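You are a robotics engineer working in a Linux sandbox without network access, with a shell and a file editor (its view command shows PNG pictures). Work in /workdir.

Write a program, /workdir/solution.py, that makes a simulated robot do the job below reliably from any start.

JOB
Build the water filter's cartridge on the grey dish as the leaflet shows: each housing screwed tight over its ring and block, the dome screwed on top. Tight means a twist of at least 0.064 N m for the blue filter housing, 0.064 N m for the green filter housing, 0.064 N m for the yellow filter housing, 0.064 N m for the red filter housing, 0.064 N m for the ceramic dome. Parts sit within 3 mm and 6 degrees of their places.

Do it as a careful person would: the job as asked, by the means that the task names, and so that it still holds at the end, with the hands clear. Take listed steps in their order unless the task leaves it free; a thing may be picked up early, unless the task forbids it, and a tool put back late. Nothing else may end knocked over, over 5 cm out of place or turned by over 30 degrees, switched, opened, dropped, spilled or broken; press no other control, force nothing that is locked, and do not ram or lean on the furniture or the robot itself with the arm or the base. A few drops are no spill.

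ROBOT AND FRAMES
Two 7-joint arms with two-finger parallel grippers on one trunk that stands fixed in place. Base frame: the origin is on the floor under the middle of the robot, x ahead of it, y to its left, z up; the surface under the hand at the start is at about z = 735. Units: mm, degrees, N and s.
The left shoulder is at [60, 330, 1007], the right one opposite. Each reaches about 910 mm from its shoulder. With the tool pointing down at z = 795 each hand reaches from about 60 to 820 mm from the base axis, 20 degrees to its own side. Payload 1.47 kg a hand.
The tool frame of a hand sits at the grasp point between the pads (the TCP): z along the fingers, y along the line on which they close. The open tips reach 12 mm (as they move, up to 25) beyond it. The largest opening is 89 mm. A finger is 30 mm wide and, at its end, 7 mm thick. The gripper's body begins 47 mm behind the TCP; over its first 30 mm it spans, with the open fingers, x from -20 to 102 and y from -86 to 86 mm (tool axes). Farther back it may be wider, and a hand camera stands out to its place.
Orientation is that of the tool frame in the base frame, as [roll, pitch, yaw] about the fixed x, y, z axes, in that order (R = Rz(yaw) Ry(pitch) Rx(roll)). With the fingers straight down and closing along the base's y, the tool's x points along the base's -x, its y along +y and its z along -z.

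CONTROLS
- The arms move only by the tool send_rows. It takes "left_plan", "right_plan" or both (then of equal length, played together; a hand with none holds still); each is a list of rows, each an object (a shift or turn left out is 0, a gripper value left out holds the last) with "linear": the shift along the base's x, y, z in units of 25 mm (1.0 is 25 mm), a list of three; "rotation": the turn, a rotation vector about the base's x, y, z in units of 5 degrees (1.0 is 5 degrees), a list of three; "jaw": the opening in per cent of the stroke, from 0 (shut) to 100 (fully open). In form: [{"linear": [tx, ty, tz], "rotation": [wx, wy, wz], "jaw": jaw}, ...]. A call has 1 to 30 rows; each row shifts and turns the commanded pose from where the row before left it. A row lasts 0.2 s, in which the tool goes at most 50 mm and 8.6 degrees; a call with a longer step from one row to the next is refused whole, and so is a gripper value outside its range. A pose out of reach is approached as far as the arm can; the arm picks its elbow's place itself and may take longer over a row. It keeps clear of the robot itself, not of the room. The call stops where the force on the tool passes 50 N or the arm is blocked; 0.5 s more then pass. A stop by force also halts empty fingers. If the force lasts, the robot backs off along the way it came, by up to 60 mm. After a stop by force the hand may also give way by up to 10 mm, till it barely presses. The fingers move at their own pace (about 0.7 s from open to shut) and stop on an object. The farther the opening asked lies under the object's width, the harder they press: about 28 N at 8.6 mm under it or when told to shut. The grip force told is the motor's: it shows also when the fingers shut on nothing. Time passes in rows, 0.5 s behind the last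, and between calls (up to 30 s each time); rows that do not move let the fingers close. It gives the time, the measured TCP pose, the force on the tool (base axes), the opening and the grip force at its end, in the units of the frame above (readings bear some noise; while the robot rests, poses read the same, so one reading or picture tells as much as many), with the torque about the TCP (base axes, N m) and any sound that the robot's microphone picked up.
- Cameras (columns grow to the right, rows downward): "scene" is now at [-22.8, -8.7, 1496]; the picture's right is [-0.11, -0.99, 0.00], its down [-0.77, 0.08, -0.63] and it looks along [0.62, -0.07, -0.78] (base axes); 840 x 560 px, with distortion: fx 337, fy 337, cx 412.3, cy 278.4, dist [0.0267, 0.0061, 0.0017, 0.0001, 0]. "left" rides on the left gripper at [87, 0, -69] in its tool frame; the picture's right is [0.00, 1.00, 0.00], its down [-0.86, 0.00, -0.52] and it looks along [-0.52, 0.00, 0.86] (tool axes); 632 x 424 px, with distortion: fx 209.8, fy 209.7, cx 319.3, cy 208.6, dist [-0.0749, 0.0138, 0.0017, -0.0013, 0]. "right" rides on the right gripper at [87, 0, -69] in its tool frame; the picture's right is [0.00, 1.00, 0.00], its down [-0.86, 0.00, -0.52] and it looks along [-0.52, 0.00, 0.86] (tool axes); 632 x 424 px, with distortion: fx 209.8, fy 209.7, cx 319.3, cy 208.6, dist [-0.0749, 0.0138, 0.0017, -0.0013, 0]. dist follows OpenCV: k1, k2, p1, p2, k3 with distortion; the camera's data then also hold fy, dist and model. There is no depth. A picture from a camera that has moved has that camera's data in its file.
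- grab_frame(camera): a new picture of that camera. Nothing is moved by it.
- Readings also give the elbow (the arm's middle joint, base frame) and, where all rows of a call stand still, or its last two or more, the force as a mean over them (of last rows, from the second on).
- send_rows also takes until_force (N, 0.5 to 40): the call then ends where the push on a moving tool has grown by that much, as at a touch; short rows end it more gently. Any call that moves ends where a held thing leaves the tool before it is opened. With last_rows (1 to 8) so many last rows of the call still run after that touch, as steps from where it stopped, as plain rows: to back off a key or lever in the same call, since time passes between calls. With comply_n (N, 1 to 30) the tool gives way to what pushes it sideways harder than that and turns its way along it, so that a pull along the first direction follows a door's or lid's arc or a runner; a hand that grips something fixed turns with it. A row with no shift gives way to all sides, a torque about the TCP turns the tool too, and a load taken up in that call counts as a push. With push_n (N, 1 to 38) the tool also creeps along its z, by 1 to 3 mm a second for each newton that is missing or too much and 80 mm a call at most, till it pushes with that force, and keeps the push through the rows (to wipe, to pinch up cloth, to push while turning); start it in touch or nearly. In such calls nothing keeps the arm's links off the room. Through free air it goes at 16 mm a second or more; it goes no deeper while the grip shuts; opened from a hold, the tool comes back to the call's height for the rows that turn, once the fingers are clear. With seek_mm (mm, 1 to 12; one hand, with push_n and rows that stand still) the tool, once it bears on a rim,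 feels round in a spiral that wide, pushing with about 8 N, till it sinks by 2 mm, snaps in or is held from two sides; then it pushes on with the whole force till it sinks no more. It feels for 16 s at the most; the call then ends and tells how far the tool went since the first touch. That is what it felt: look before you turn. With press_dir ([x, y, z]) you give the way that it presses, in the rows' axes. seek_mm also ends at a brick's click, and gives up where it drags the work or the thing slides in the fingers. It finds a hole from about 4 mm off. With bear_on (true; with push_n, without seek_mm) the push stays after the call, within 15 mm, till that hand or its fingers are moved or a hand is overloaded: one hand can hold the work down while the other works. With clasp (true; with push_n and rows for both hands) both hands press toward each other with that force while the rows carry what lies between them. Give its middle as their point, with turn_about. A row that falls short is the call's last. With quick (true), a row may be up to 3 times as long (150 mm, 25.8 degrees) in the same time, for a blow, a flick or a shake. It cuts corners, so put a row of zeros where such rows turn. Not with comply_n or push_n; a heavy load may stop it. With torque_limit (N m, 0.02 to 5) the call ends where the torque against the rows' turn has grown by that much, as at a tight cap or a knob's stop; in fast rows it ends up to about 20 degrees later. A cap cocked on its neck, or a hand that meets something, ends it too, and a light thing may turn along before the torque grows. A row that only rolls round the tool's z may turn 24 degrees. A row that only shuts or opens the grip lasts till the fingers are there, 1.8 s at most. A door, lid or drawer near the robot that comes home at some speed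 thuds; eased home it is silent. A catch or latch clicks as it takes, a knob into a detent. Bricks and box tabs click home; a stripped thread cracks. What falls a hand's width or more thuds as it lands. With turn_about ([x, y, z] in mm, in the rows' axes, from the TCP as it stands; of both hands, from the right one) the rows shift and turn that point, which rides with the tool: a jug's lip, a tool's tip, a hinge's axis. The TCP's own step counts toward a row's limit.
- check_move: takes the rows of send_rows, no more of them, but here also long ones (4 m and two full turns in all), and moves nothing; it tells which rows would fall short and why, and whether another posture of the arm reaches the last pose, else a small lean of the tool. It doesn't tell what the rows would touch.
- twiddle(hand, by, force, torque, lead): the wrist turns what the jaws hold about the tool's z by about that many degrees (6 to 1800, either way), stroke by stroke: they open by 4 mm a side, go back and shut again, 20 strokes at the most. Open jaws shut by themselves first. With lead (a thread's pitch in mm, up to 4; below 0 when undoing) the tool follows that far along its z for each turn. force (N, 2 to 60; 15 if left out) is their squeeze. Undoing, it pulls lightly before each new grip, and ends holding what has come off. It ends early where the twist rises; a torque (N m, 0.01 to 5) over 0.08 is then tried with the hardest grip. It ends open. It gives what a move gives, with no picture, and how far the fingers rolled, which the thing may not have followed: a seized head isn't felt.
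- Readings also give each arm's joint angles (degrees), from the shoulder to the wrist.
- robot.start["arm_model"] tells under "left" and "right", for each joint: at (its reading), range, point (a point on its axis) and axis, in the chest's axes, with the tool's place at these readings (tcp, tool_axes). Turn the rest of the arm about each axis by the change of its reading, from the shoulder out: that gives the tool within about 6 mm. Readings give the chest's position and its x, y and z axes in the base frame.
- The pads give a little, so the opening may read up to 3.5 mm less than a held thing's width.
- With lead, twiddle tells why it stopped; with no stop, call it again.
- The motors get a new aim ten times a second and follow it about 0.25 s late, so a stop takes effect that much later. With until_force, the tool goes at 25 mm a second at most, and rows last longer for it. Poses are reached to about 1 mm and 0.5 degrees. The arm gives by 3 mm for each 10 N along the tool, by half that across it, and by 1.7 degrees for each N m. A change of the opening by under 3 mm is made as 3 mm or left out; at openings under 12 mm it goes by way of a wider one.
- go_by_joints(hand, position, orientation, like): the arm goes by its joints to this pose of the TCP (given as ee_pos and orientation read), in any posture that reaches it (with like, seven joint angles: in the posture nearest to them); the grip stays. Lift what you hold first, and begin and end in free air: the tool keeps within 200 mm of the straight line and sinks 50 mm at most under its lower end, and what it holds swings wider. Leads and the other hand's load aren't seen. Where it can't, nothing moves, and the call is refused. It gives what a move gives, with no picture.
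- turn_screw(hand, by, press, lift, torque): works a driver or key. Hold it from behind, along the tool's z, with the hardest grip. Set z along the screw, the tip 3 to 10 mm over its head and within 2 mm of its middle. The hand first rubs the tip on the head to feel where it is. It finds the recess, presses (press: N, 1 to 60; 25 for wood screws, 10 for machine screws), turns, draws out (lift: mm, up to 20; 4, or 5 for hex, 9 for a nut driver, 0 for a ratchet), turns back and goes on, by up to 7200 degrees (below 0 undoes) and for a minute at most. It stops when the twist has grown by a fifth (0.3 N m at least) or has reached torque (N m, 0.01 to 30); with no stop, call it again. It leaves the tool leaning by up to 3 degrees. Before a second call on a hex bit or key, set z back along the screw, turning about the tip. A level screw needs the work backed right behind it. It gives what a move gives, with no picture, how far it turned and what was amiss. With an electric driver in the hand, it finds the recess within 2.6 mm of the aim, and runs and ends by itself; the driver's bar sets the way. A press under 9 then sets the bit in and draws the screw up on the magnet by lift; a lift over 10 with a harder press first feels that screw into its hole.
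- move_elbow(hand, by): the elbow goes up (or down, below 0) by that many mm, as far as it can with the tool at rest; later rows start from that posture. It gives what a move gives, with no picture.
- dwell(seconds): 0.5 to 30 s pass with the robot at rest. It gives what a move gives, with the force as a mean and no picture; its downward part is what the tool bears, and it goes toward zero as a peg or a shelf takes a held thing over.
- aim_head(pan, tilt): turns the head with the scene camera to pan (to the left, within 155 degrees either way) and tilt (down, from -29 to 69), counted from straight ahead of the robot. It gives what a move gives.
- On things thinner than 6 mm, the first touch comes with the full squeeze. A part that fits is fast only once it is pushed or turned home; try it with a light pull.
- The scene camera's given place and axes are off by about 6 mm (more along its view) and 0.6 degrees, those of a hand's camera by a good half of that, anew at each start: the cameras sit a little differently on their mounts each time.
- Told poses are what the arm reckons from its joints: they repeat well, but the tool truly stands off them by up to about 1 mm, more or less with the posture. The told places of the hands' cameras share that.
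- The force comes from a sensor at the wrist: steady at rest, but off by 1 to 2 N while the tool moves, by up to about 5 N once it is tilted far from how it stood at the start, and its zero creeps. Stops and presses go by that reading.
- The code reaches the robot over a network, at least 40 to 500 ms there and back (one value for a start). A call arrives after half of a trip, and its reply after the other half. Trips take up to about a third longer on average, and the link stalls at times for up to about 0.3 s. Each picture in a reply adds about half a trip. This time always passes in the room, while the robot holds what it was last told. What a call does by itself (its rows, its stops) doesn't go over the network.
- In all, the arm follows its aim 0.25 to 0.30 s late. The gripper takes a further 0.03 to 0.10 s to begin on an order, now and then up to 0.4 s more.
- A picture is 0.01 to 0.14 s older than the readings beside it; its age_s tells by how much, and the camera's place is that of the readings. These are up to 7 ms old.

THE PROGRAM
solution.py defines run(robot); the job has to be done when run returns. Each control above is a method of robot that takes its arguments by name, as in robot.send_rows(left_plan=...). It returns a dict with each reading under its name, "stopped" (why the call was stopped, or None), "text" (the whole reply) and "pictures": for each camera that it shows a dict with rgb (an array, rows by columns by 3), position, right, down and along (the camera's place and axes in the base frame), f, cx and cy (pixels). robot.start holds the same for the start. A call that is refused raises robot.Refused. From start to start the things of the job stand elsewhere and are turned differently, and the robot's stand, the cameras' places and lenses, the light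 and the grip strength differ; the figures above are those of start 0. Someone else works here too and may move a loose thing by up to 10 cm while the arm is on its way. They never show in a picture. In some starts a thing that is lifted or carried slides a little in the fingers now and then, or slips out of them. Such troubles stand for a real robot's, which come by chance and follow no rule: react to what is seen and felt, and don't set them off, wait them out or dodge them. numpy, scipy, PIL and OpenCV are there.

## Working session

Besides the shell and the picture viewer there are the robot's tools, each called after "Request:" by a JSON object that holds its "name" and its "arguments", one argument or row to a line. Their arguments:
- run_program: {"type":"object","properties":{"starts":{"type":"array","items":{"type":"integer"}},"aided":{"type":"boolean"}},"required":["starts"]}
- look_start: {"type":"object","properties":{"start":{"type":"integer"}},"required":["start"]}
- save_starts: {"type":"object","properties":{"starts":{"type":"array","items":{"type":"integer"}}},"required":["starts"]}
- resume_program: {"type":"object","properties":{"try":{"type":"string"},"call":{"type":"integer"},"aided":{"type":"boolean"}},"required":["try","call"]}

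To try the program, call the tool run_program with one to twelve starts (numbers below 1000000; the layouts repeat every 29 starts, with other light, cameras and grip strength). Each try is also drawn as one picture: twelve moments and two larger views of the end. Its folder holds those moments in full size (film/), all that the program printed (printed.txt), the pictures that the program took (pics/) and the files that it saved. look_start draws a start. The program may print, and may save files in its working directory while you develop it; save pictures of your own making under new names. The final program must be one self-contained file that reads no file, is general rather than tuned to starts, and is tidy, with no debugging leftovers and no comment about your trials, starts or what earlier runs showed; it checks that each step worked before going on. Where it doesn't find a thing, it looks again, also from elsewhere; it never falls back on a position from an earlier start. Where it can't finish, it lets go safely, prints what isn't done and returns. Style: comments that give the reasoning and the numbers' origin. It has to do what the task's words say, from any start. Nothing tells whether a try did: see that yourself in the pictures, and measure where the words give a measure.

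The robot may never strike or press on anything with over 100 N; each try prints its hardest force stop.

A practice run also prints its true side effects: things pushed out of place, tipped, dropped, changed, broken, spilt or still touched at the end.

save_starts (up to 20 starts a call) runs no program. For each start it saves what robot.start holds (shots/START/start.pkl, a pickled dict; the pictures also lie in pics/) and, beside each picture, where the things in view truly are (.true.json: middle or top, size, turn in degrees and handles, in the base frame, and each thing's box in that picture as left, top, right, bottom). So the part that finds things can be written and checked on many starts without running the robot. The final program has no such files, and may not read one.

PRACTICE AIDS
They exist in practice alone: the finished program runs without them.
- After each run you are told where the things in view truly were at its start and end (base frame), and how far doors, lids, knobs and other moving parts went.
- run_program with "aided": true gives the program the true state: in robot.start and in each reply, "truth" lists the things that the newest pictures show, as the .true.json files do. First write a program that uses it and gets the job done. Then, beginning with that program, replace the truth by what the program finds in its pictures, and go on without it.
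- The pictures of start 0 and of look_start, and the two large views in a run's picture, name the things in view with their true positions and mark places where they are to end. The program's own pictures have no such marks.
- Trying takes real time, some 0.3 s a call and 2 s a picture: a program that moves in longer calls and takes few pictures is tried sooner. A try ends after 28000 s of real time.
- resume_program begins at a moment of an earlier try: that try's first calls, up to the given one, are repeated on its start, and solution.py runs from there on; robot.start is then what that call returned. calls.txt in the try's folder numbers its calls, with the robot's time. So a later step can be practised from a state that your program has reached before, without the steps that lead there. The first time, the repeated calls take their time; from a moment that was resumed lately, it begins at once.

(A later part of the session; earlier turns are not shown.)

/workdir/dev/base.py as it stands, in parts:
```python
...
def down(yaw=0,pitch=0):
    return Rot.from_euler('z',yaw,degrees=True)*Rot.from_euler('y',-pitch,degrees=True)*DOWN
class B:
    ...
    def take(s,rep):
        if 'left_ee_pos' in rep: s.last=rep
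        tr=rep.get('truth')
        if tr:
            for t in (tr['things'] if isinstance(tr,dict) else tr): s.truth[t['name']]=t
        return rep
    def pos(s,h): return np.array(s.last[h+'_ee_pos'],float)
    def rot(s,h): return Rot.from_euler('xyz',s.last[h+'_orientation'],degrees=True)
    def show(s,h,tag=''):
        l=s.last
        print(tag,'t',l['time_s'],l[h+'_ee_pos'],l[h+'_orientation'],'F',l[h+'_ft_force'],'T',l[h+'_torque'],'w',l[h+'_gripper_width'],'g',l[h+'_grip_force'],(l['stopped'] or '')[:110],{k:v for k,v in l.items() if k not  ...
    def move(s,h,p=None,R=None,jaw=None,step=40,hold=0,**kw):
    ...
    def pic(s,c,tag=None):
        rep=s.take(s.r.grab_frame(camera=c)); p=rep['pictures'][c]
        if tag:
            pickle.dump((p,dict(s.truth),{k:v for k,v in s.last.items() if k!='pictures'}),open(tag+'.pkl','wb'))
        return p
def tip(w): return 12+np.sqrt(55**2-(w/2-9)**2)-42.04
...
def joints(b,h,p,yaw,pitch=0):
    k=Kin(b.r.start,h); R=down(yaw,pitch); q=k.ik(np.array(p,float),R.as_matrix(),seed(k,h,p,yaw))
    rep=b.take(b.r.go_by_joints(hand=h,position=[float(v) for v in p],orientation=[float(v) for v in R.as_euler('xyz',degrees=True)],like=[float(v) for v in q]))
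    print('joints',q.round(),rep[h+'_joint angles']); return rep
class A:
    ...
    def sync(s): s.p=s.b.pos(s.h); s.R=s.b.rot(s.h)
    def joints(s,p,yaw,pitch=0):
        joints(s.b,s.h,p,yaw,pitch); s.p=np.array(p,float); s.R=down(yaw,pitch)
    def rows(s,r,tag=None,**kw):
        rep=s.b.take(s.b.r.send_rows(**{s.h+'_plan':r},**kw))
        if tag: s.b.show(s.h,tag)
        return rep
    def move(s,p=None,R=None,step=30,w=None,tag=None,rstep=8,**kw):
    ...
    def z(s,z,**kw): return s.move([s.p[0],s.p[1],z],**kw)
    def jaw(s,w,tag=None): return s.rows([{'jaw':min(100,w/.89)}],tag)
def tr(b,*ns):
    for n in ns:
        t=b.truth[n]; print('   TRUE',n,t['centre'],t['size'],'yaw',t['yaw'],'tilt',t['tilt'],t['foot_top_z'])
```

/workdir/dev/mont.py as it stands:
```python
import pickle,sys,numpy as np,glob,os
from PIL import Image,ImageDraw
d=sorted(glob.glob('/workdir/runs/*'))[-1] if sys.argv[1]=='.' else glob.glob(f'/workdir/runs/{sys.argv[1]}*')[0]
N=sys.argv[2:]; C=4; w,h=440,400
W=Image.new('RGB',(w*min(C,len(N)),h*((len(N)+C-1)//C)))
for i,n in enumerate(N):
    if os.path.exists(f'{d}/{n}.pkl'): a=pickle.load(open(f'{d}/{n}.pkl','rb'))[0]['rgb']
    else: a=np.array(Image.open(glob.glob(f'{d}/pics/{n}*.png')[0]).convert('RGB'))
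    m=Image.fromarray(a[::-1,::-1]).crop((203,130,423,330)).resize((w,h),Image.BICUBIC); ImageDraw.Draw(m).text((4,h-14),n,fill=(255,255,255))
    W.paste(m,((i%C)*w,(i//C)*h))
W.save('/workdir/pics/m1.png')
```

View /workdir/pics/m1.png

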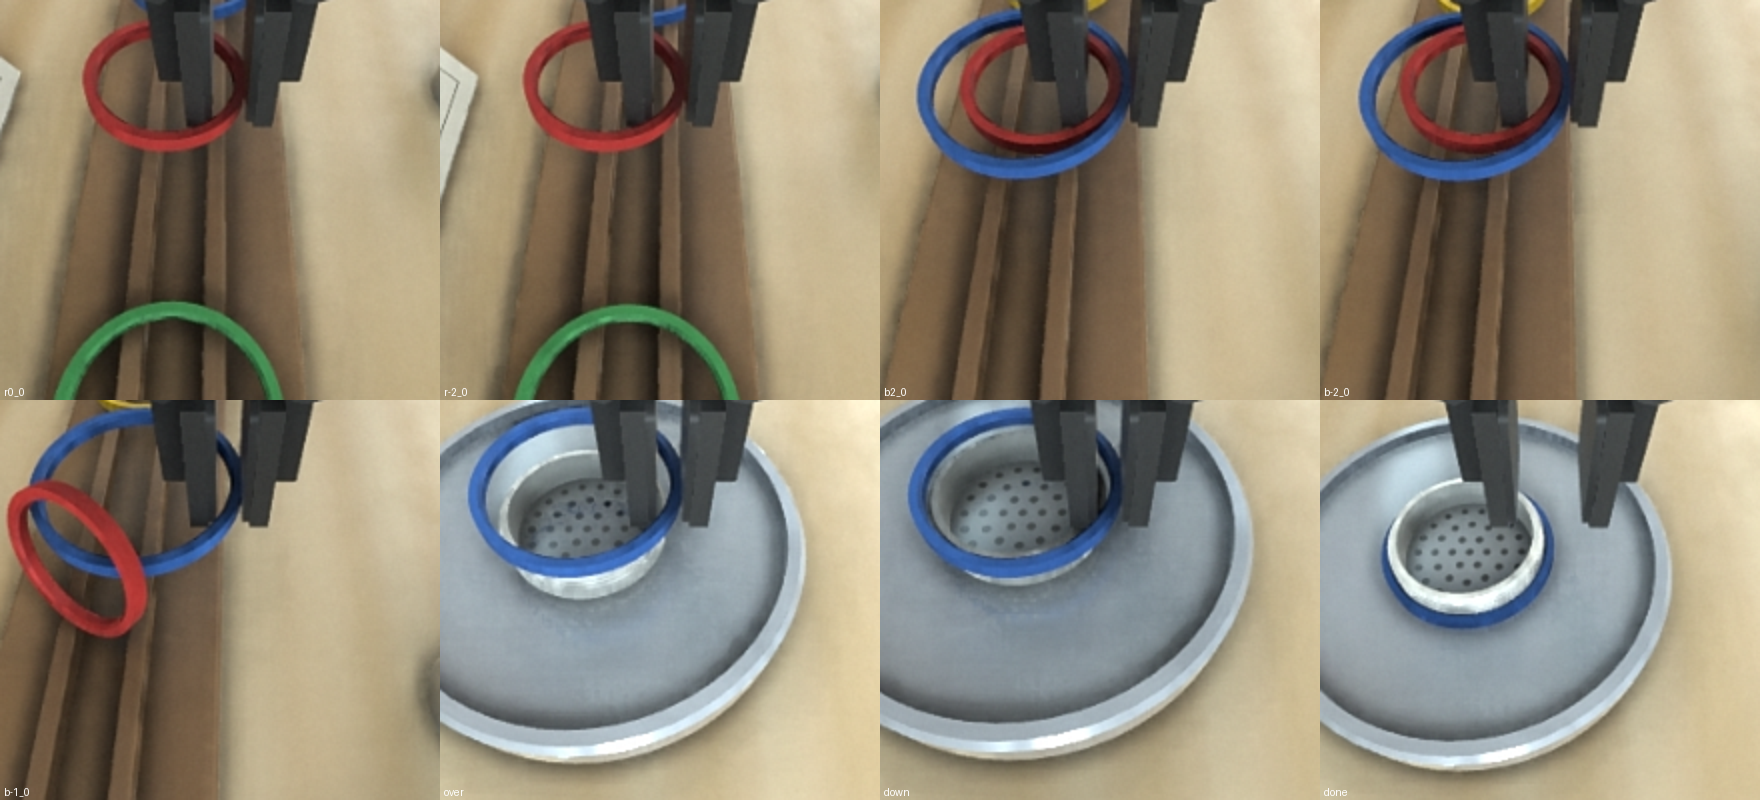

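```bash
cd /workdir; sed -i "s/'mean' not in k/'mean' not in k and 'stopped' not in k/" dev/base.py; cat dev/base.py > solution.py; cat >> solution.py <<'E'
def run(robot):
    b=B(robot); h='right'; a=A(b,h); L=A(b,'left'); n='red sealing ring'
    L.joints([350,520,950],90)
    a.joints([729,-255,850],-90)
    a.z(790,w=22); b.pic(h)
    def rel():
        t=b.truth[n]; return f"{t['foot_top_z'][0]-(b.pos(h)[2]-tip(b.last['right_gripper_width'])):5.1f}/dx{t['centre'][0]-b.pos(h)[0]:.1f}/dy{t['centre'][1]-b.pos(h)[1]:.1f}/t{t['tilt']}/w{b.last['right_gripper_width']}/g{b.last['right_grip_force']}{'!' if b.last['stopped'] else ''}"
    off=18
    for i,(depth,w,wo) in enumerate(((0,0,22),(-2,0,22),(-1,0,22),(-1,7,22),(-1,8.5,22),(0,8.5,22),(-2,8.5,22),(-1,8.5,16),(-1,7,16),(-1,0,16),(0,7,22),(-2,7,22))):
        c=b.truth[n]['centre']; z=749-depth+tip(8)
        a.move([c[0]-off,c[1],795],step=30,w=22); a.z(z,step=8); a.jaw(w); o=[rel()]
        a.z(z+25,step=10)
        if b.last['stopped']: print(b.last['stopped'])
        b.take(robot.dwell(seconds=5)); o.append(rel())
        a.z(z+1,step=8); a.jaw(wo); o.append(rel()); a.z(795);  o.append(rel())
        print(depth,w,*o)
        if b.truth[n]['centre'][2]>756:
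            b.pic(h,f's{i}'); b.take(robot.dwell(seconds=5)); print('  stuck',rel()); a.jaw(40); print(rel()); a.jaw(22)
E
```

```text
(no output)
```

Request:
{"name": "run_program", "arguments": {
  "starts": [0],
  "aided": true
}}

```text
start 0: the program ran to its end; ended at 223 s after 132 calls; force stops 0; side effects: none; picture: runs/010_start0/film.png
truly, at the start (base frame, mm): filter dish middle [521.0, 17.0, 749.0], turned -179.0 degrees; blue sealing ring middle [729.0, -255.0, 751.0], turned -90.0 degrees; mineral stone block middle [516.0, -167.0, 747.0], turned -7.0 degrees; green sealing ring middle [729.0, -80.0, 751.0], turned -90.0 degrees; coral sand block middle [818.0, -388.0, 747.0], turned -86.0 degrees; yellow sealing ring middle [729.0, -340.0, 751.0], turned -90.0 degrees; carbon block middle [696.0, -426.0, 747.0], turned -15.0 degrees; red sealing ring middle [729.0, -165.0, 751.0], turned -90.0 degrees; resin block middle [463.0, -297.0, 747.0], turned -24.0 degrees; blue filter housing middle [681.0, 52.0, 754.0], turned 41.0 degrees; green filter housing middle [689.0, 158.0, 754.0], turned 2.0 degrees; yellow filter housing middle [661.0, 296.0, 754.0], turned -82.0 degrees; red filter housing middle [509.0, 223.0, 754.0], turned -100.0 degrees; ceramic dome middle [604.0, -197.0, 756.0], turned -65.0 degrees
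truly, at the end (base frame, mm): filter dish middle [521.0, 17.0, 749.0], turned -179.0 degrees; blue sealing ring middle [723.0, -255.0, 751.0], turned -90.0 degrees; mineral stone block middle [516.0, -167.0, 747.0], turned -7.0 degrees; green sealing ring middle [723.0, -80.0, 751.0], turned -90.0 degrees; coral sand block middle [818.0, -388.0, 747.0], turned -86.0 degrees; yellow sealing ring middle [723.0, -340.0, 751.0], turned -90.0 degrees; carbon block middle [696.0, -426.0, 747.0], turned -15.0 degrees; red sealing ring middle [781.0, -165.0, 745.0], turned -93.0 degrees; resin block middle [463.0, -297.0, 747.0], turned -24.0 degrees; blue filter housing middle [681.0, 52.0, 754.0], turned 41.0 degrees; green filter housing middle [689.0, 158.0, 754.0], turned 2.0 degrees; yellow filter housing middle [661.0, 296.0, 754.0], turned -82.0 degrees; red filter housing middle [509.0, 223.0, 754.0], turned -100.0 degrees; ceramic dome middle [604.0, -197.0, 756.0], turned -65.0 degrees; wooden drainer middle [723.0, -210.0, 742.0], turned -90.0 degrees; leaflet middle [896.0, 5.0, 868.0], turned -90.0 degrees
joints [ -33.  -23.    0.  142.    0.   61. -123.] [-33.9, -23.0, 0.5, 142.4, 0.3, 60.5, -123.5]
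joints [  6.  48.   0.  66.  -0.  66. -84.] [4.6, 47.8, 2.9, 66.3, -2.2, 65.9, -82.6]
0 0  -0.1/dx18.0/dy0.1/t6/w10.1/g28.0  -0.6/dx17.9/dy0.7/t6/w10.1/g28.0  -1.0/dx24.9/dy0.3/t6/w22.0/g0.0  -1.1/dx24.4/dy0.2/t6/w22.0/g0.0
  stuck  -0.8/dx24.6/dy0.1/t5/w22.0/g0.1
 -0.9/dx33.5/dy0.1/t5/w40.0/g0.1
-2 0  -0.2/dx18.0/dy-0.5/t5/w10.1/g27.9  -0.6/dx18.4/dy-0.1/t5/w10.1/g27.9  -0.4/dx24.6/dy-0.4/t5/w22.0/g0.1  -0.3/dx24.5/dy0.4/t5/w22.0/g0.1
  stuck  -0.7/dx24.3/dy0.3/t5/w22.0/g0.0
 -0.8/dx33.2/dy0.3/t5/w40.0/g0.1
-1 0  -0.5/dx18.1/dy-0.3/t2/w9.7/g28.2  -1.2/dx18.2/dy-0.3/t2/w9.7/g27.6  -0.7/dx24.3/dy-0.2/t1/w22.0/g0.1  -0.8/dx24.6/dy0.2/t2/w22.0/g0.0
  stuck  -0.4/dx24.8/dy0.2/t1/w22.0/g0.0
 -0.5/dx33.8/dy0.2/t1/w40.0/g0.1
-1 7  -0.8/dx18.3/dy0.2/t0/w10.1/g17.0  -1.1/dx18.1/dy0.1/t0/w10.1/g17.0  -0.2/dx24.6/dy0.1/t0/w22.0/g0.1  -1.0/dx24.6/dy-0.1/t0/w22.3/g0.1
  stuck  -1.2/dx24.7/dy0.0/t0/w22.0/g0.0
 -0.3/dx33.7/dy0.0/t0/w40.0/g0.0
-1 8.5  -0.2/dx17.8/dy0.2/t1/w10.1/g3.8  -1.1/dx17.6/dy-0.6/t1/w10.1/g3.4  -0.6/dx23.9/dy0.3/t1/w21.6/g0.1  -1.0/dx23.4/dy-0.4/t1/w21.6/g0.1
  stuck  -1.4/dx24.2/dy-0.3/t1/w21.6/g0.1
 -1.4/dx33.3/dy-0.4/t1/w39.6/g0.2
0 8.5  -1.3/dx17.8/dy-0.1/t1/w10.1/g16.3  -1.1/dx18.1/dy-0.2/t1/w10.1/g16.1  -1.1/dx24.2/dy0.0/t1/w22.3/g0.1  -0.7/dx24.3/dy0.5/t1/w22.3/g0.1
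  stuck  -1.1/dx24.1/dy0.4/t1/w22.3/g0.1
 -0.2/dx33.1/dy0.4/t1/w40.3/g0.0
-2 8.5  -0.5/dx18.0/dy-0.1/t1/w10.1/g2.7  -0.8/dx18.1/dy-0.3/t1/w10.1/g3.0  -0.9/dx24.2/dy0.0/t1/w21.6/g0.0  -1.1/dx24.2/dy0.5/t1/w21.6/g0.0
  stuck  -1.0/dx24.2/dy0.5/t1/w21.6/g0.0
 -1.0/dx33.2/dy0.5/t1/w39.6/g0.1
-1 8.5  -1.0/dx18.0/dy0.1/t1/w10.1/g15.7  -0.9/dx18.1/dy0.3/t1/w10.1/g15.4  -0.3/dx21.3/dy0.2/t1/w16.6/g0.0  -1.0/dx21.2/dy0.1/t1/w16.6/g0.2
  stuck  -0.7/dx21.2/dy0.2/t1/w16.6/g0.0
 -0.9/dx33.2/dy0.2/t1/w40.3/g0.1
-1 7 -13.4/dx20.7/dy0.0/t20/w6.8/g0.0 -38.3/dx20.3/dy0.2/t20/w6.8/g0.0 -14.6/dx20.1/dy0.1/t20/w15.5/g0.1 -33.1/dx20.1/dy-0.3/t20/w15.5/g0.0
-1 0 -13.9/dx18.0/dy0.3/t20/w0.0/g22.6 -39.3/dx18.0/dy-0.3/t20/w0.0/g22.7 -14.7/dx18.2/dy0.0/t20/w15.8/g0.1 -33.2/dx17.9/dy0.4/t20/w15.8/g0.0
0 7 -12.0/dx18.7/dy0.1/t20/w7.9/g0.1 -37.2/dx18.1/dy0.3/t20/w7.9/g0.0 -12.8/dx18.0/dy-0.2/t20/w22.0/g0.0 -31.2/dx19.0/dy0.1/t20/w22.0/g0.1
-2 7 -14.8/dx18.0/dy-0.2/t20/w7.9/g0.1 -39.0/dx18.0/dy0.2/t20/w7.9/g0.0 -15.2/dx18.3/dy-0.2/t20/w22.0/g0.1 -32.6/dx18.0/dy0.2/t20/w22.0/g0.1
```

```bash
cd /workdir; cat dev/base.py > solution.py; cat >> solution.py <<'E'
def run(robot):
    b=B(robot); h='right'; a=A(b,h); L=A(b,'left'); n='red sealing ring'
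    L.joints([350,520,950],90)
    a.joints([700,-255,850],180,-30)
    a.z(810,w=16); b.pic(h)
    def corner(): return b.pos(h)+b.rot(h).apply([-15,0,tip(b.last['right_gripper_width'])])
    def rel():
        t=b.truth[n]; c=corner(); return f"{t['centre'][2]-2.2-c[2]:5.1f}/dx{t['centre'][0]-c[0]:.1f}/dy{t['centre'][1]-c[1]:.1f}/t{t['tilt']}/w{b.last['right_gripper_width']}/g{b.last['right_grip_force']}{'!' if b.last['stopped'] else ''}"
    i=0
    for n,off in (('red sealing ring',21.2),('blue sealing ring',28.7)):
      for lean,depth,dx in ((30,3,2),(30,1.5,2),(30,0,2),(30,-1,2),(20,1.5,3),(20,0,3),(20,-1,3),(12,1,3),(12,0,3),(45,2,0)):
        R=down(180,-lean); o3=R.apply([-15,0,tip(4)])
        c=b.truth[n]['centre']; p=np.array([c[0]-dx,c[1]-off,749-depth])-o3
        a.move(p+[0,0,20],R,step=30,w=16); a.move(p,step=8); a.jaw(0); o=[]
        a.z(p[2]+25,step=10);o.append(rel())
        if b.last['stopped']: print(b.last['stopped'])
        b.take(robot.dwell(seconds=5)); o.append(rel())
        if depth==0: b.pic(h,f'p{i}'); i+=1
        a.z(p[2]+1,step=8); a.jaw(16); a.z(p[2]+20);  o.append(rel()[:5])
        print(lean,depth,*o)
E
```

```text
(no output)
```

Request:
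{"name": "run_program", "arguments": {
  "starts": [0],
  "aided": true
}}

```text
start 0: the program ran to its end; ended at 270 s after 170 calls; force stops 0; side effects: none; picture: runs/011_start0/film.png
truly, at the start (base frame, mm): filter dish middle [521.0, 17.0, 749.0], turned -179.0 degrees; blue sealing ring middle [729.0, -255.0, 751.0], turned -90.0 degrees; mineral stone block middle [516.0, -167.0, 747.0], turned -7.0 degrees; green sealing ring middle [729.0, -80.0, 751.0], turned -90.0 degrees; coral sand block middle [818.0, -388.0, 747.0], turned -86.0 degrees; yellow sealing ring middle [729.0, -340.0, 751.0], turned -90.0 degrees; carbon block middle [696.0, -426.0, 747.0], turned -15.0 degrees; red sealing ring middle [729.0, -165.0, 751.0], turned -90.0 degrees; resin block middle [463.0, -297.0, 747.0], turned -24.0 degrees; blue filter housing middle [681.0, 52.0, 754.0], turned 41.0 degrees; green filter housing middle [689.0, 158.0, 754.0], turned 2.0 degrees; yellow filter housing middle [661.0, 296.0, 754.0], turned -82.0 degrees; red filter housing middle [509.0, 223.0, 754.0], turned -100.0 degrees; ceramic dome middle [604.0, -197.0, 756.0], turned -65.0 degrees
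truly, at the end (base frame, mm): filter dish middle [521.0, 17.0, 749.0], turned -179.0 degrees; blue sealing ring middle [747.0, -261.0, 751.0], turned -123.0 degrees; mineral stone block middle [516.0, -167.0, 747.0], turned -7.0 degrees; green sealing ring middle [733.0, -84.0, 751.0], turned -89.0 degrees; coral sand block middle [818.0, -388.0, 747.0], turned -86.0 degrees; yellow sealing ring middle [736.0, -343.0, 751.0], turned -89.0 degrees; carbon block middle [696.0, -426.0, 747.0], turned -15.0 degrees; red sealing ring middle [738.0, -173.0, 751.0], turned -98.0 degrees; resin block middle [463.0, -297.0, 747.0], turned -24.0 degrees; blue filter housing middle [681.0, 52.0, 754.0], turned 41.0 degrees; green filter housing middle [689.0, 158.0, 754.0], turned 2.0 degrees; yellow filter housing middle [661.0, 296.0, 754.0], turned -82.0 degrees; red filter housing middle [509.0, 223.0, 754.0], turned -100.0 degrees; ceramic dome middle [604.0, -197.0, 756.0], turned -65.0 degrees; wooden drainer middle [735.0, -212.0, 742.0], turned -89.0 degrees; leaflet middle [896.0, 5.0, 868.0], turned -90.0 degrees
joints [ -33.  -23.    0.  142.    0.   61. -123.] [-33.8, -22.9, 0.4, 142.4, 0.3, 60.5, -123.6]
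joints [  6.  27.   0. 113. -17.  10.  22.] [6.1, 27.2, -0.2, 113.3, -16.9, 10.1, 21.8]
30 3   3.9/dx2.8/dy20.6/t2/w4.3/g25.6   4.0/dx2.7/dy20.6/t2/w4.3/g26.2 -15.9
30 1.5   2.3/dx2.3/dy21.5/t2/w4.0/g26.1   2.5/dx2.1/dy21.4/t2/w4.0/g25.4 -17.8
30 0   2.3/dx1.2/dy21.7/t2/w4.0/g25.4   1.5/dx1.0/dy21.8/t2/w4.0/g25.6 -19.0
30 -1   0.7/dx0.2/dy21.3/t1/w3.6/g25.2   0.0/dx0.2/dy21.0/t1/w3.6/g25.2 -19.8
20 1.5   4.9/dx6.2/dy21.0/t9/w5.0/g26.7   5.5/dx6.2/dy20.7/t9/w5.0/g26.7 -17.0
20 0   3.4/dx5.7/dy20.3/t4/w4.7/g25.4   3.3/dx5.4/dy20.3/t4/w4.7/g25.7 -18.5
20 -1   1.8/dx3.3/dy21.3/t4/w3.6/g25.0   1.8/dx3.1/dy21.4/t4/w3.6/g25.5 -19.1
12 1   5.8/dx7.4/dy19.6/t23/w6.1/g27.4   5.4/dx7.2/dy19.6/t23/w6.1/g27.5 -17.5
12 0   5.7/dx6.6/dy20.4/t26/w5.8/g26.6   6.3/dx6.3/dy20.5/t26/w5.8/g26.7 -17.8
45 2   5.0/dx-0.6/dy20.4/t3/w4.0/g25.6   4.8/dx-1.3/dy20.6/t3/w4.0/g26.0 -15.9
30 3   7.0/dx4.3/dy27.9/t2/w4.7/g26.1   7.0/dx4.2/dy28.2/t2/w4.7/g26.1 -14.8
30 1.5   5.0/dx2.9/dy28.3/t2/w4.0/g26.0   4.8/dx3.6/dy28.5/t2/w4.0/g25.9 -15.7
30 0   4.2/dx3.5/dy28.3/t3/w4.0/g25.3   5.1/dx3.4/dy28.2/t4/w4.0/g25.8 -16.8
30 -1   3.4/dx2.7/dy29.0/t3/w3.6/g25.6   3.4/dx2.4/dy28.2/t4/w3.6/g25.5 -17.6
20 1.5   5.5/dx7.3/dy28.1/t7/w4.7/g26.2   5.4/dx7.2/dy27.9/t7/w4.7/g26.7 -14.3
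20 0   3.6/dx6.3/dy28.2/t3/w4.3/g26.0   3.6/dx6.1/dy28.1/t3/w4.3/g26.2 -16.5
20 -1   3.6/dx5.3/dy28.7/t4/w4.0/g25.8   3.3/dx5.0/dy28.5/t4/w4.0/g26.1 -18.2
12 1   2.4/dx6.4/dy27.9/t10/w4.3/g26.4   2.6/dx6.2/dy28.7/t10/w4.3/g25.9 -15.1
12 0   0.9/dx6.2/dy28.5/t7/w4.3/g25.4   1.0/dx6.2/dy28.4/t7/w4.3/g25.5 -15.3
45 2   0.3/dx2.0/dy28.5/t1/w3.2/g25.0  -0.3/dx1.7/dy28.7/t1/w3.2/g25.0 -13.2
```

```bash
cd /workdir; python3 dev/mont.py . p0 p1 p2 p3
```

```text
(no output)
```

View /workdir/pics/m1.png

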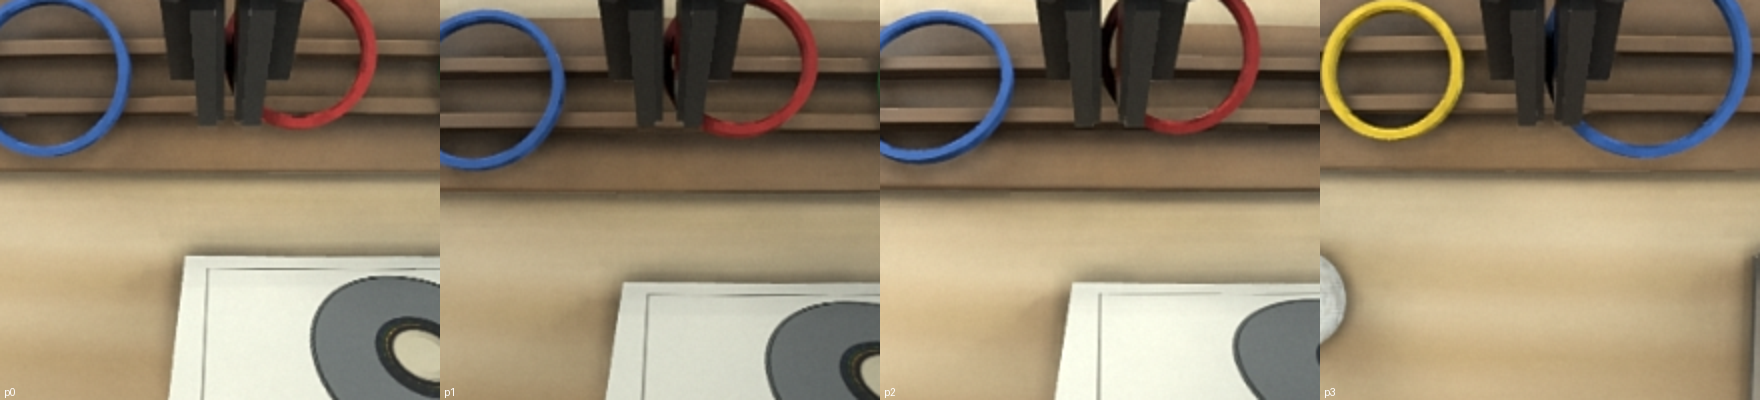

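```bash
cd /workdir; cat dev/base.py > solution.py; cat >> solution.py <<'E'
def run(robot):
    b=B(robot); h='right'; a=A(b,h); L=A(b,'left'); n='blue sealing ring'; D='filter dish'
    L.joints([350,520,950],90)
    a.joints([700,-255,850],180,-35)
    a.z(810,w=16); b.pic(h)
    R=down(180,-35); o3=R.apply([-15,0,tip(4)])+[1,28.7,0]
    c=b.truth[n]['centre']; p=np.array([c[0],c[1],749.5])-o3
    a.move(p+[0,0,20],R,step=30,w=16); a.move(p,step=8); a.jaw(1.5,'pinch'); a.z(830); tr(b,n)
    Q=Rot.from_euler('z',30,degrees=True); d=np.array(b.truth[D]['centre'])
    p=np.array([d[0],d[1],770])-Q.apply(o3)
    a.move([p[0],p[1],830],Q*R); a.move(p); b.pic(h,'r_over'); tr(b,n)
    a.z(p[2]-10,step=1,until_force=1.5,tag='touch'); b.pic(h,'r_on'); tr(b,n); a.jaw(16); a.z(820); b.pic(h,'r_done'); tr(b,n)
    n='mineral stone block'; c=b.truth[n]['centre']
    a.move([c[0],c[1],830],down(180),w=60); c=b.truth[n]['centre']; a.move([c[0],c[1],830]); a.z(735+14+tip(45),step=10); a.jaw(40,'grip'); a.z(830)
    a.move([d[0],d[1],830],down(210)); a.z(763+14+tip(45)+4); b.pic(h,'b_over'); tr(b,n)
    a.z(751+14+tip(45)-2,step=1,until_force=3,tag='in'); tr(b,n); a.jaw(60); a.z(820); b.pic(h,'b_done'); tr(b,n,D)
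    a.z(900); a.joints([400,-400,950],180)
    h='left'; a=L; n='blue filter housing'; c=b.truth[n]['centre']
    a.joints([c[0],c[1],850],90); b.pic(h); c=b.truth[n]['centre']; a.move([c[0],c[1],830],w=76); g=4+tip(60)
    a.z(735+g,step=10); a.jaw(54,'grip'); a.z(830); a.move([d[0],d[1],830],down(180)); a.z(780+g); b.pic(h,'h_over'); tr(b,n)
    a.z(754+g,step=1,until_force=4,tag='on'); b.pic(h,'h_on'); tr(b,n,D)
    for i in range(8):
        rep=b.take(robot.twiddle(hand=h,by=180,force=15,torque=.08,lead=3)); b.show(h,'tw'); print(rep['stopped'], rep['text'][:rep['text'].find('time_s')], rep['text'][rep['text'].find('head pan')+28:]); tr(b,n,D)
    a.sync(); a.jaw(76); a.z(830); b.pic(h,'h_done')
E
```

```text
(no output)
```

Request:
{"name": "run_program", "arguments": {
  "starts": [0],
  "aided": true
}}

```text
start 0: the program ran to its end; ended at 157 s after 52 calls; force stops 0; side effects: none; picture: runs/012_start0/film.png
truly, at the start (base frame, mm): filter dish middle [521.0, 17.0, 749.0], turned -179.0 degrees; blue sealing ring middle [729.0, -255.0, 751.0], turned -90.0 degrees; mineral stone block middle [516.0, -167.0, 747.0], turned -7.0 degrees; green sealing ring middle [729.0, -80.0, 751.0], turned -90.0 degrees; coral sand block middle [818.0, -388.0, 747.0], turned -86.0 degrees; yellow sealing ring middle [729.0, -340.0, 751.0], turned -90.0 degrees; carbon block middle [696.0, -426.0, 747.0], turned -15.0 degrees; red sealing ring middle [729.0, -165.0, 751.0], turned -90.0 degrees; resin block middle [463.0, -297.0, 747.0], turned -24.0 degrees; blue filter housing middle [681.0, 52.0, 754.0], turned 41.0 degrees; green filter housing middle [689.0, 158.0, 754.0], turned 2.0 degrees; yellow filter housing middle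 [661.0, 296.0, 754.0], turned -82.0 degrees; red filter housing middle [509.0, 223.0, 754.0], turned -100.0 degrees; ceramic dome middle [604.0, -197.0, 756.0], turned -65.0 degrees
truly, at the end (base frame, mm): filter dish middle [522.0, 18.0, 749.0], turned 163.0 degrees; blue sealing ring middle [522.0, 18.0, 753.0], turned -74.0 degrees; green sealing ring middle [729.0, -80.0, 751.0], turned -90.0 degrees; coral sand block middle [818.0, -388.0, 747.0], turned -86.0 degrees; yellow sealing ring middle [729.0, -340.0, 751.0], turned -90.0 degrees; carbon block middle [696.0, -426.0, 747.0], turned -15.0 degrees; red sealing ring middle [729.0, -165.0, 751.0], turned -90.0 degrees; resin block middle [463.0, -297.0, 747.0], turned -24.0 degrees; blue filter housing middle [522.0, 18.0, 775.0], turned 117.0 degrees; green filter housing middle [689.0, 158.0, 754.0], turned 2.0 degrees; yellow filter housing middle [661.0, 296.0, 754.0], turned -82.0 degrees; red filter housing middle [509.0, 223.0, 754.0], turned -100.0 degrees; ceramic dome middle [604.0, -197.0, 756.0], turned -65.0 degrees; wooden drainer middle [729.0, -210.0, 742.0], turned -90.0 degrees; leaflet middle [896.0, 5.0, 868.0], turned -90.0 degrees
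rokes': 2}
the twist at the wrist rose to the torque asked for  
fingers rolled: 2.0
strokes: 2
stopped: the twist at the wrist rose to the torque asked for
   TRUE blue filter housing [521.0, 17.0, 775.0] [60.0, 60.0, 38.0] yaw 129.0 tilt 0 [756.0, 794.0]
   TRUE filter dish [521.0, 17.0, 749.0] [144.0, 144.0, 28.0] yaw 175.0 tilt 0 [735.0, 763.0]
tw t 120.7 [521.2, 17.0, 781.8] [179.6, 0.0, -121.2] F [-0.1, 0.2, -0.4] T [-0.03, -0.02, 0.0] w 74.2 g 0.0 the twist at the wrist rose to the torque asked for {'fingers rolled': 1.0, 'strokes': 2}
the twist at the wrist rose to the torque asked for  
fingers rolled: 1.0
strokes: 2
stopped: the twist at the wrist rose to the torque asked for
   TRUE blue filter housing [521.0, 18.0, 775.0] [60.0, 60.0, 38.0] yaw 127.0 tilt 0 [756.0, 794.0]
   TRUE filter dish [521.0, 18.0, 749.0] [144.0, 144.0, 28.0] yaw 172.0 tilt 0 [735.0, 763.0]
tw t 131.9 [521.4, 17.4, 782.0] [179.6, 0.0, -125.0] F [0.0, 0.1, -0.5] T [-0.01, -0.01, 0.0] w 74.2 g 0.1 the twist at the wrist rose to the torque asked for {'fingers rolled': 1.0, 'strokes': 2}
the twist at the wrist rose to the torque asked for  
fingers rolled: 1.0
strokes: 2
stopped: the twist at the wrist rose to the torque asked for
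   TRUE blue filter housing [521.0, 18.0, 775.0] [60.0, 60.0, 38.0] yaw 122.0 tilt 0 [756.0, 794.0]
   TRUE filter dish [521.0, 18.0, 749.0] [144.0, 144.0, 28.0] yaw 168.0 tilt 0 [735.0, 763.0]
tw t 143.3 [521.4, 17.4, 782.2] [179.5, 0.1, -125.7] F [-0.1, 0.0, -0.5] T [0.01, -0.01, 0.0] w 75.2 g 0.1 the twist at the wrist rose to the torque asked for {'fingers rolled': 1.0, 'strokes': 2}
the twist at the wrist rose to the torque asked for  
fingers rolled: 1.0
strokes: 2
stopped: the twist at the wrist rose to the torque asked for
   TRUE blue filter housing [521.0, 18.0, 775.0] [60.0, 60.0, 38.0] yaw 121.0 tilt 0 [756.0, 794.0]
   TRUE filter dish [521.0, 18.0, 749.0] [144.0, 144.0, 28.0] yaw 165.0 tilt 0 [735.0, 763.0]
tw t 154.8 [521.0, 17.0, 782.8] [179.4, 0.1, -128.3] F [-0.2, 0.0, -0.5] T [0.0, -0.03, 0.01] w 74.2 g 0.0 the twist at the wrist rose to the torque asked for {'fingers rolled': 2.0, 'strokes': 2}
the twist at the wrist rose to the torque asked for  
fingers rolled: 2.0
strokes: 2
stopped: the twist at the wrist rose to the torque asked for
   TRUE blue filter housing [522.0, 18.0, 775.0] [60.0, 60.0, 38.0] yaw 117.0 tilt 0 [756.0, 794.0]
   TRUE filter dish [522.0, 18.0, 749.0] [144.0, 144.0, 28.0] yaw 163.0 tilt 0 [735.0, 763.0]
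```

```bash
cd /workdir; head -24 $(ls -d runs/* | tail -1)/printed.txt | cut -c1-400; python3 dev/mont.py . r_over r_on r_done b_over b_done h_over h_on h_done; tail -16 $(ls -d runs/* | tail -1)/calls.txt
```

```text
joints [ -33.  -23.    0.  142.    0.   61. -123.] [-33.9, -23.0, 0.5, 142.4, 0.3, 60.5, -123.5]
joints [  3.  27.   0. 115. -37.   3.  40.] [3.4, 27.3, -0.1, 115.0, -37.7, 3.3, 40.4]
pinch t 9.1 [725.9, -283.2, 777.9] [179.9, -35.0, 0.0] F [0.2, -0.1, -0.6] T [0.03, -0.05, 0.02] w 3.6 g 24.9  
   TRUE blue sealing ring [727.0, -255.0, 804.0] [61.0, 61.0, 5.0] yaw -86.0 tilt 1 [801.0, 807.0]
   TRUE blue sealing ring [519.0, 17.0, 773.0] [61.0, 61.0, 5.0] yaw -56.0 tilt 0 [771.0, 776.0]
touch t 16.6 [533.4, -8.7, 791.9] [179.8, -35.0, 29.8] F [0.2, -0.1, -0.5] T [0.05, -0.04, 0.03] w 3.2 g 25.0 stopped in row 9 (right hand): the force on the tool changed by as much as was asked; the commanded pose now l 
   TRUE blue sealing ring [520.0, 16.0, 766.0] [61.0, 61.0, 5.0] yaw -56.0 tilt 0 [763.0, 769.0]
   TRUE blue sealing ring [522.0, 17.0, 753.0] [61.0, 61.0, 5.0] yaw -56.0 tilt 0 [751.0, 756.0]
grip t 23.7 [515.7, -166.8, 772.4] [179.9, 0.1, 0.1] F [-0.3, -0.4, 0.2] T [0.01, -0.01, 0.0] w 44.6 g 12.3  
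   TRUE mineral stone block [521.0, 17.0, 780.0] [45.0, 45.0, 25.0] yaw 22.0 tilt 0 [767.0, 792.0]
in t 32.1 [521.6, 17.5, 788.3] [179.8, -0.1, 30.0] F [-0.1, -0.1, 0.5] T [0.01, -0.02, 0.0] w 44.6 g 12.4 stopped in row 18 (right hand): the force on the tool changed by as much as was asked; the commanded pose now  
   TRUE mineral stone block [521.0, 17.0, 764.0] [45.0, 45.0, 25.0] yaw 22.0 tilt 0 [751.0, 776.0]
   TRUE mineral stone block [521.0, 17.0, 763.0] [45.0, 45.0, 25.0] yaw 22.0 tilt 0 [751.0, 776.0]
   TRUE filter dish [521.0, 17.0, 749.0] [144.0, 144.0, 28.0] yaw -179.0 tilt 0 [735.0, 763.0]
joints [-12. -23.   0. 142.   0.  61. -12.] [-10.1, -23.0, -1.5, 142.4, -0.6, 60.6, -11.2]
joints [ 24.  50.   0.  62.  -0.  68. -66.] [23.1, 49.8, 1.8, 62.7, -1.7, 67.5, -65.1]
grip t 43.8 [680.7, 52.2, 759.7] [-179.8, 0.0, -90.0] F [0.1, 0.2, 0.0] T [-0.03, 0.02, 0.0] w 60.1 g 16.6  
   TRUE blue filter housing [522.0, 17.0, 800.0] [60.0, 60.0, 38.0] yaw 131.0 tilt 0 [781.0, 819.0]
on t 54.5 [520.7, 16.8, 782.6] [180.0, -0.1, 0.0] F [-0.8, -0.3, -0.2] T [0.0, 0.0, 0.0] w 60.1 g 16.7 stopped in row 22 (left hand): the force on the tool changed by as much as was asked; the commanded pose now l 
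   TRUE blue filter housing [521.0, 17.0, 778.0] [60.0, 60.0, 38.0] yaw 131.0 tilt 0 [759.0, 797.0]
   TRUE filter dish [521.0, 17.0, 749.0] [144.0, 144.0, 28.0] yaw -179.0 tilt 0 [735.0, 763.0]
tw t 63.2 [521.8, 16.9, 782.4] [180.0, 0.0, 179.9] F [-0.2, 0.2, -0.1] T [-0.03, -0.04, 0.0] w 74.2 g 0.1  {'fingers rolled': 180.0, 'strokes': 2}
None  
fingers rolled: 180.0
37 48.7 s send_rows
38 49.4 s send_rows
39 49.5 s grab_frame
40 54.5 s send_rows
41 54.6 s grab_frame
42 63.2 s twiddle
43 86.4 s twiddle
44 97.8 s twiddle
45 109.3 s twiddle
46 120.7 s twiddle
47 131.9 s twiddle
48 143.3 s twiddle
49 154.8 s twiddle
50 156.1 s send_rows
51 157.1 s send_rows
52 157.1 s grab_frame
```

View /workdir/pics/m1.png

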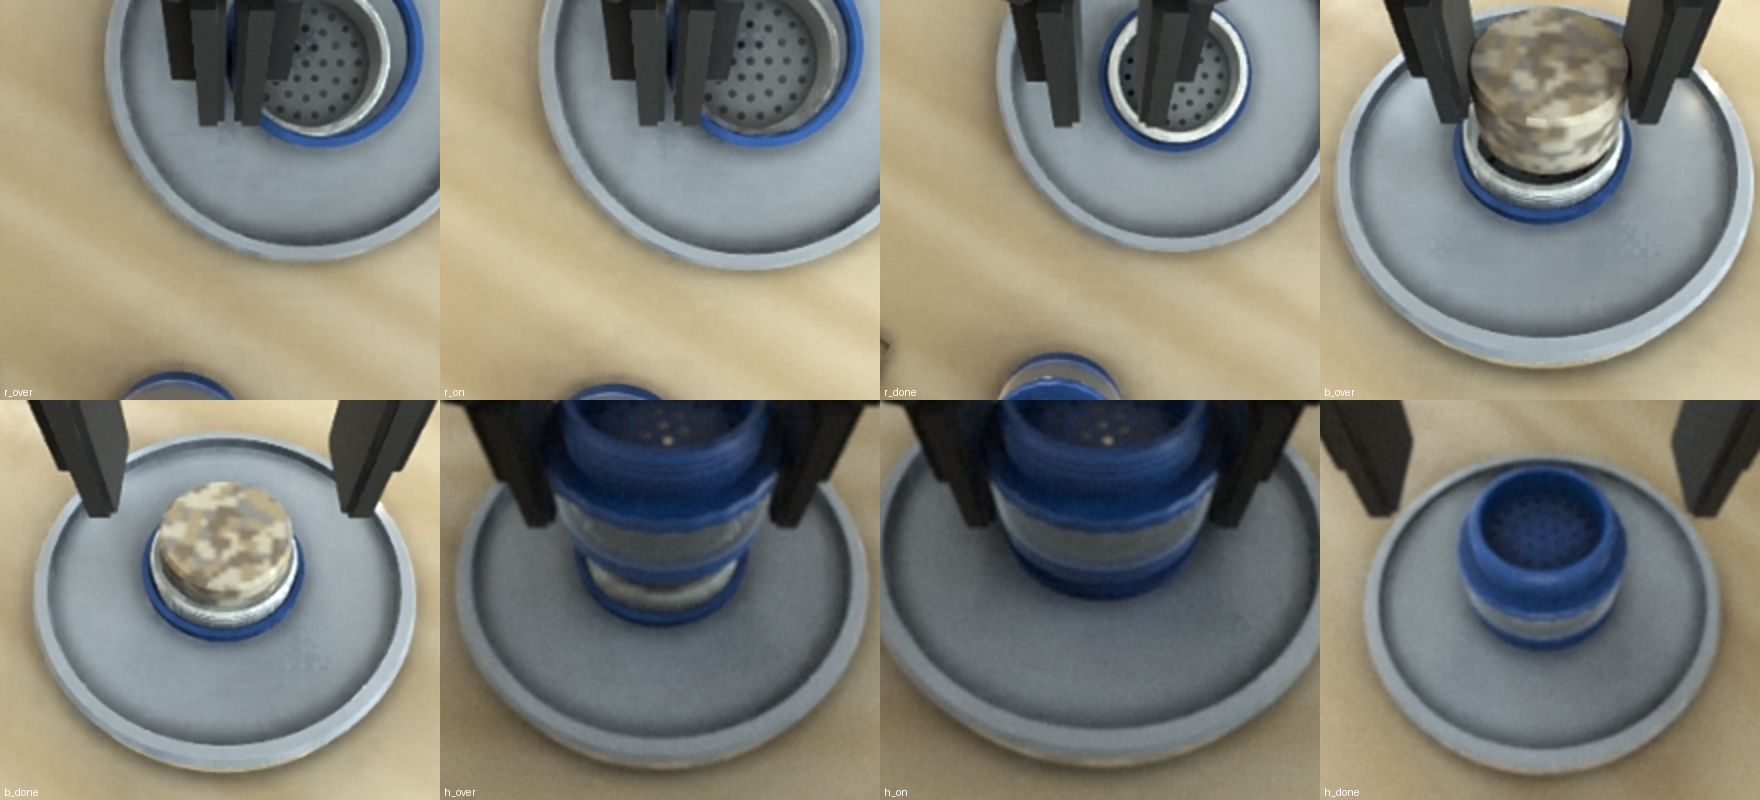

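```bash
cd /workdir; sed -n 22,44p $(ls -d runs/* | tail -1)/printed.txt | grep -E "tw|TRUE" | cut -c1-250;  cat dev/base.py > solution.py; cat >> solution.py <<'E'
def run(robot):
    b=B(robot); h='left'; a=A(b,h); D='filter dish'; n='blue filter housing'
    print(b.take(robot.dwell(seconds=1))['text'][-420:])
    def rep(t=''):
        l=b.last; print(t,'z',l['left_ee_pos'][2],'yaw',l['left_orientation'][2],'F',l['left_ft_force'],'T',l['left_torque'],'|',b.truth[n]['yaw'],b.truth[n]['foot_top_z'][0],b.truth[D]['yaw'],b.truth[D]['centre'][:2],(l['stopped'] or '')[:60],[v for k,v in l.items() if 'sound' in k or 'hear' in k])
    def turn(d,k=1,dz=0,**kw): a.rows([{'rotation':[0,0,-d/5/k],'linear':[0,0,-dz/25/k]}]*k,**kw)
    a.jaw(72); turn(-150,7); a.jaw(52)
    for i in range(6): turn(50,4,50/360*3); rep()
    a.jaw(72); turn(-300,14); a.jaw(52); rep('regrip')
    for i in range(26): turn(3,1); rep()
    for f in (5,10,20,30,38):
        turn(6,6,push_n=f); rep(f'push{f}')
E
```

```text
tw t 63.2 [521.8, 16.9, 782.4] [180.0, 0.0, 179.9] F [-0.2, 0.2, -0.1] T [-0.03, -0.04, 0.0] w 74.2 g 0.1  {'fingers rolled': 180.0, 'strokes': 2}
   TRUE blue filter housing [521.0, 17.0, 777.0] [60.0, 60.0, 38.0] yaw -49.0 tilt 0 [758.0, 796.0]
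   TRUE filter dish [521.0, 17.0, 749.0] [144.0, 144.0, 28.0] yaw -179.0 tilt 0 [735.0, 763.0]
tw t 86.4 [521.3, 16.5, 781.3] [179.6, 0.0, -115.4] F [0.0, 0.2, -0.3] T [-0.04, 0.01, 0.0] w 74.2 g 0.0 the twist at the wrist rose to the torque asked for {'fingers rolled': 136.0, 'strokes': 3}
the twist at the wrist rose to the torque asked for  
stopped: the twist at the wrist rose to the torque asked for
   TRUE blue filter housing [521.0, 17.0, 775.0] [60.0, 60.0, 38.0] yaw 136.0 tilt 0 [756.0, 794.0]
   TRUE filter dish [521.0, 17.0, 749.0] [144.0, 144.0, 28.0] yaw -179.0 tilt 0 [735.0, 763.0]
tw t 97.8 [521.2, 16.6, 781.5] [179.6, 0.0, -117.2] F [0.0, 0.3, -0.2] T [-0.04, 0.0, 0.0] w 74.2 g 0.1 the twist at the wrist rose to the torque asked for {'fingers rolled': 1.0, 'strokes': 2}
the twist at the wrist rose to the torque asked for  
stopped: the twist at the wrist rose to the torque asked for
   TRUE blue filter housing [521.0, 17.0, 775.0] [60.0, 60.0, 38.0] yaw 133.0 tilt 0 [756.0, 794.0]
   TRUE filter dish [521.0, 17.0, 749.0] [144.0, 144.0, 28.0] yaw 177.0 tilt 0 [735.0, 763.0]
tw t 109.3 [521.2, 16.8, 781.7] [179.6, 0.0, -119.7] F [0.0, 0.2, -0.4] T [-0.04, 0.0, -0.01] w 74.2 g 0.0 the twist at the wrist rose to the torque asked for {'fingers rolled': 2.0, 'strokes': 2}
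the twist at the wrist rose to the torque asked for  
```

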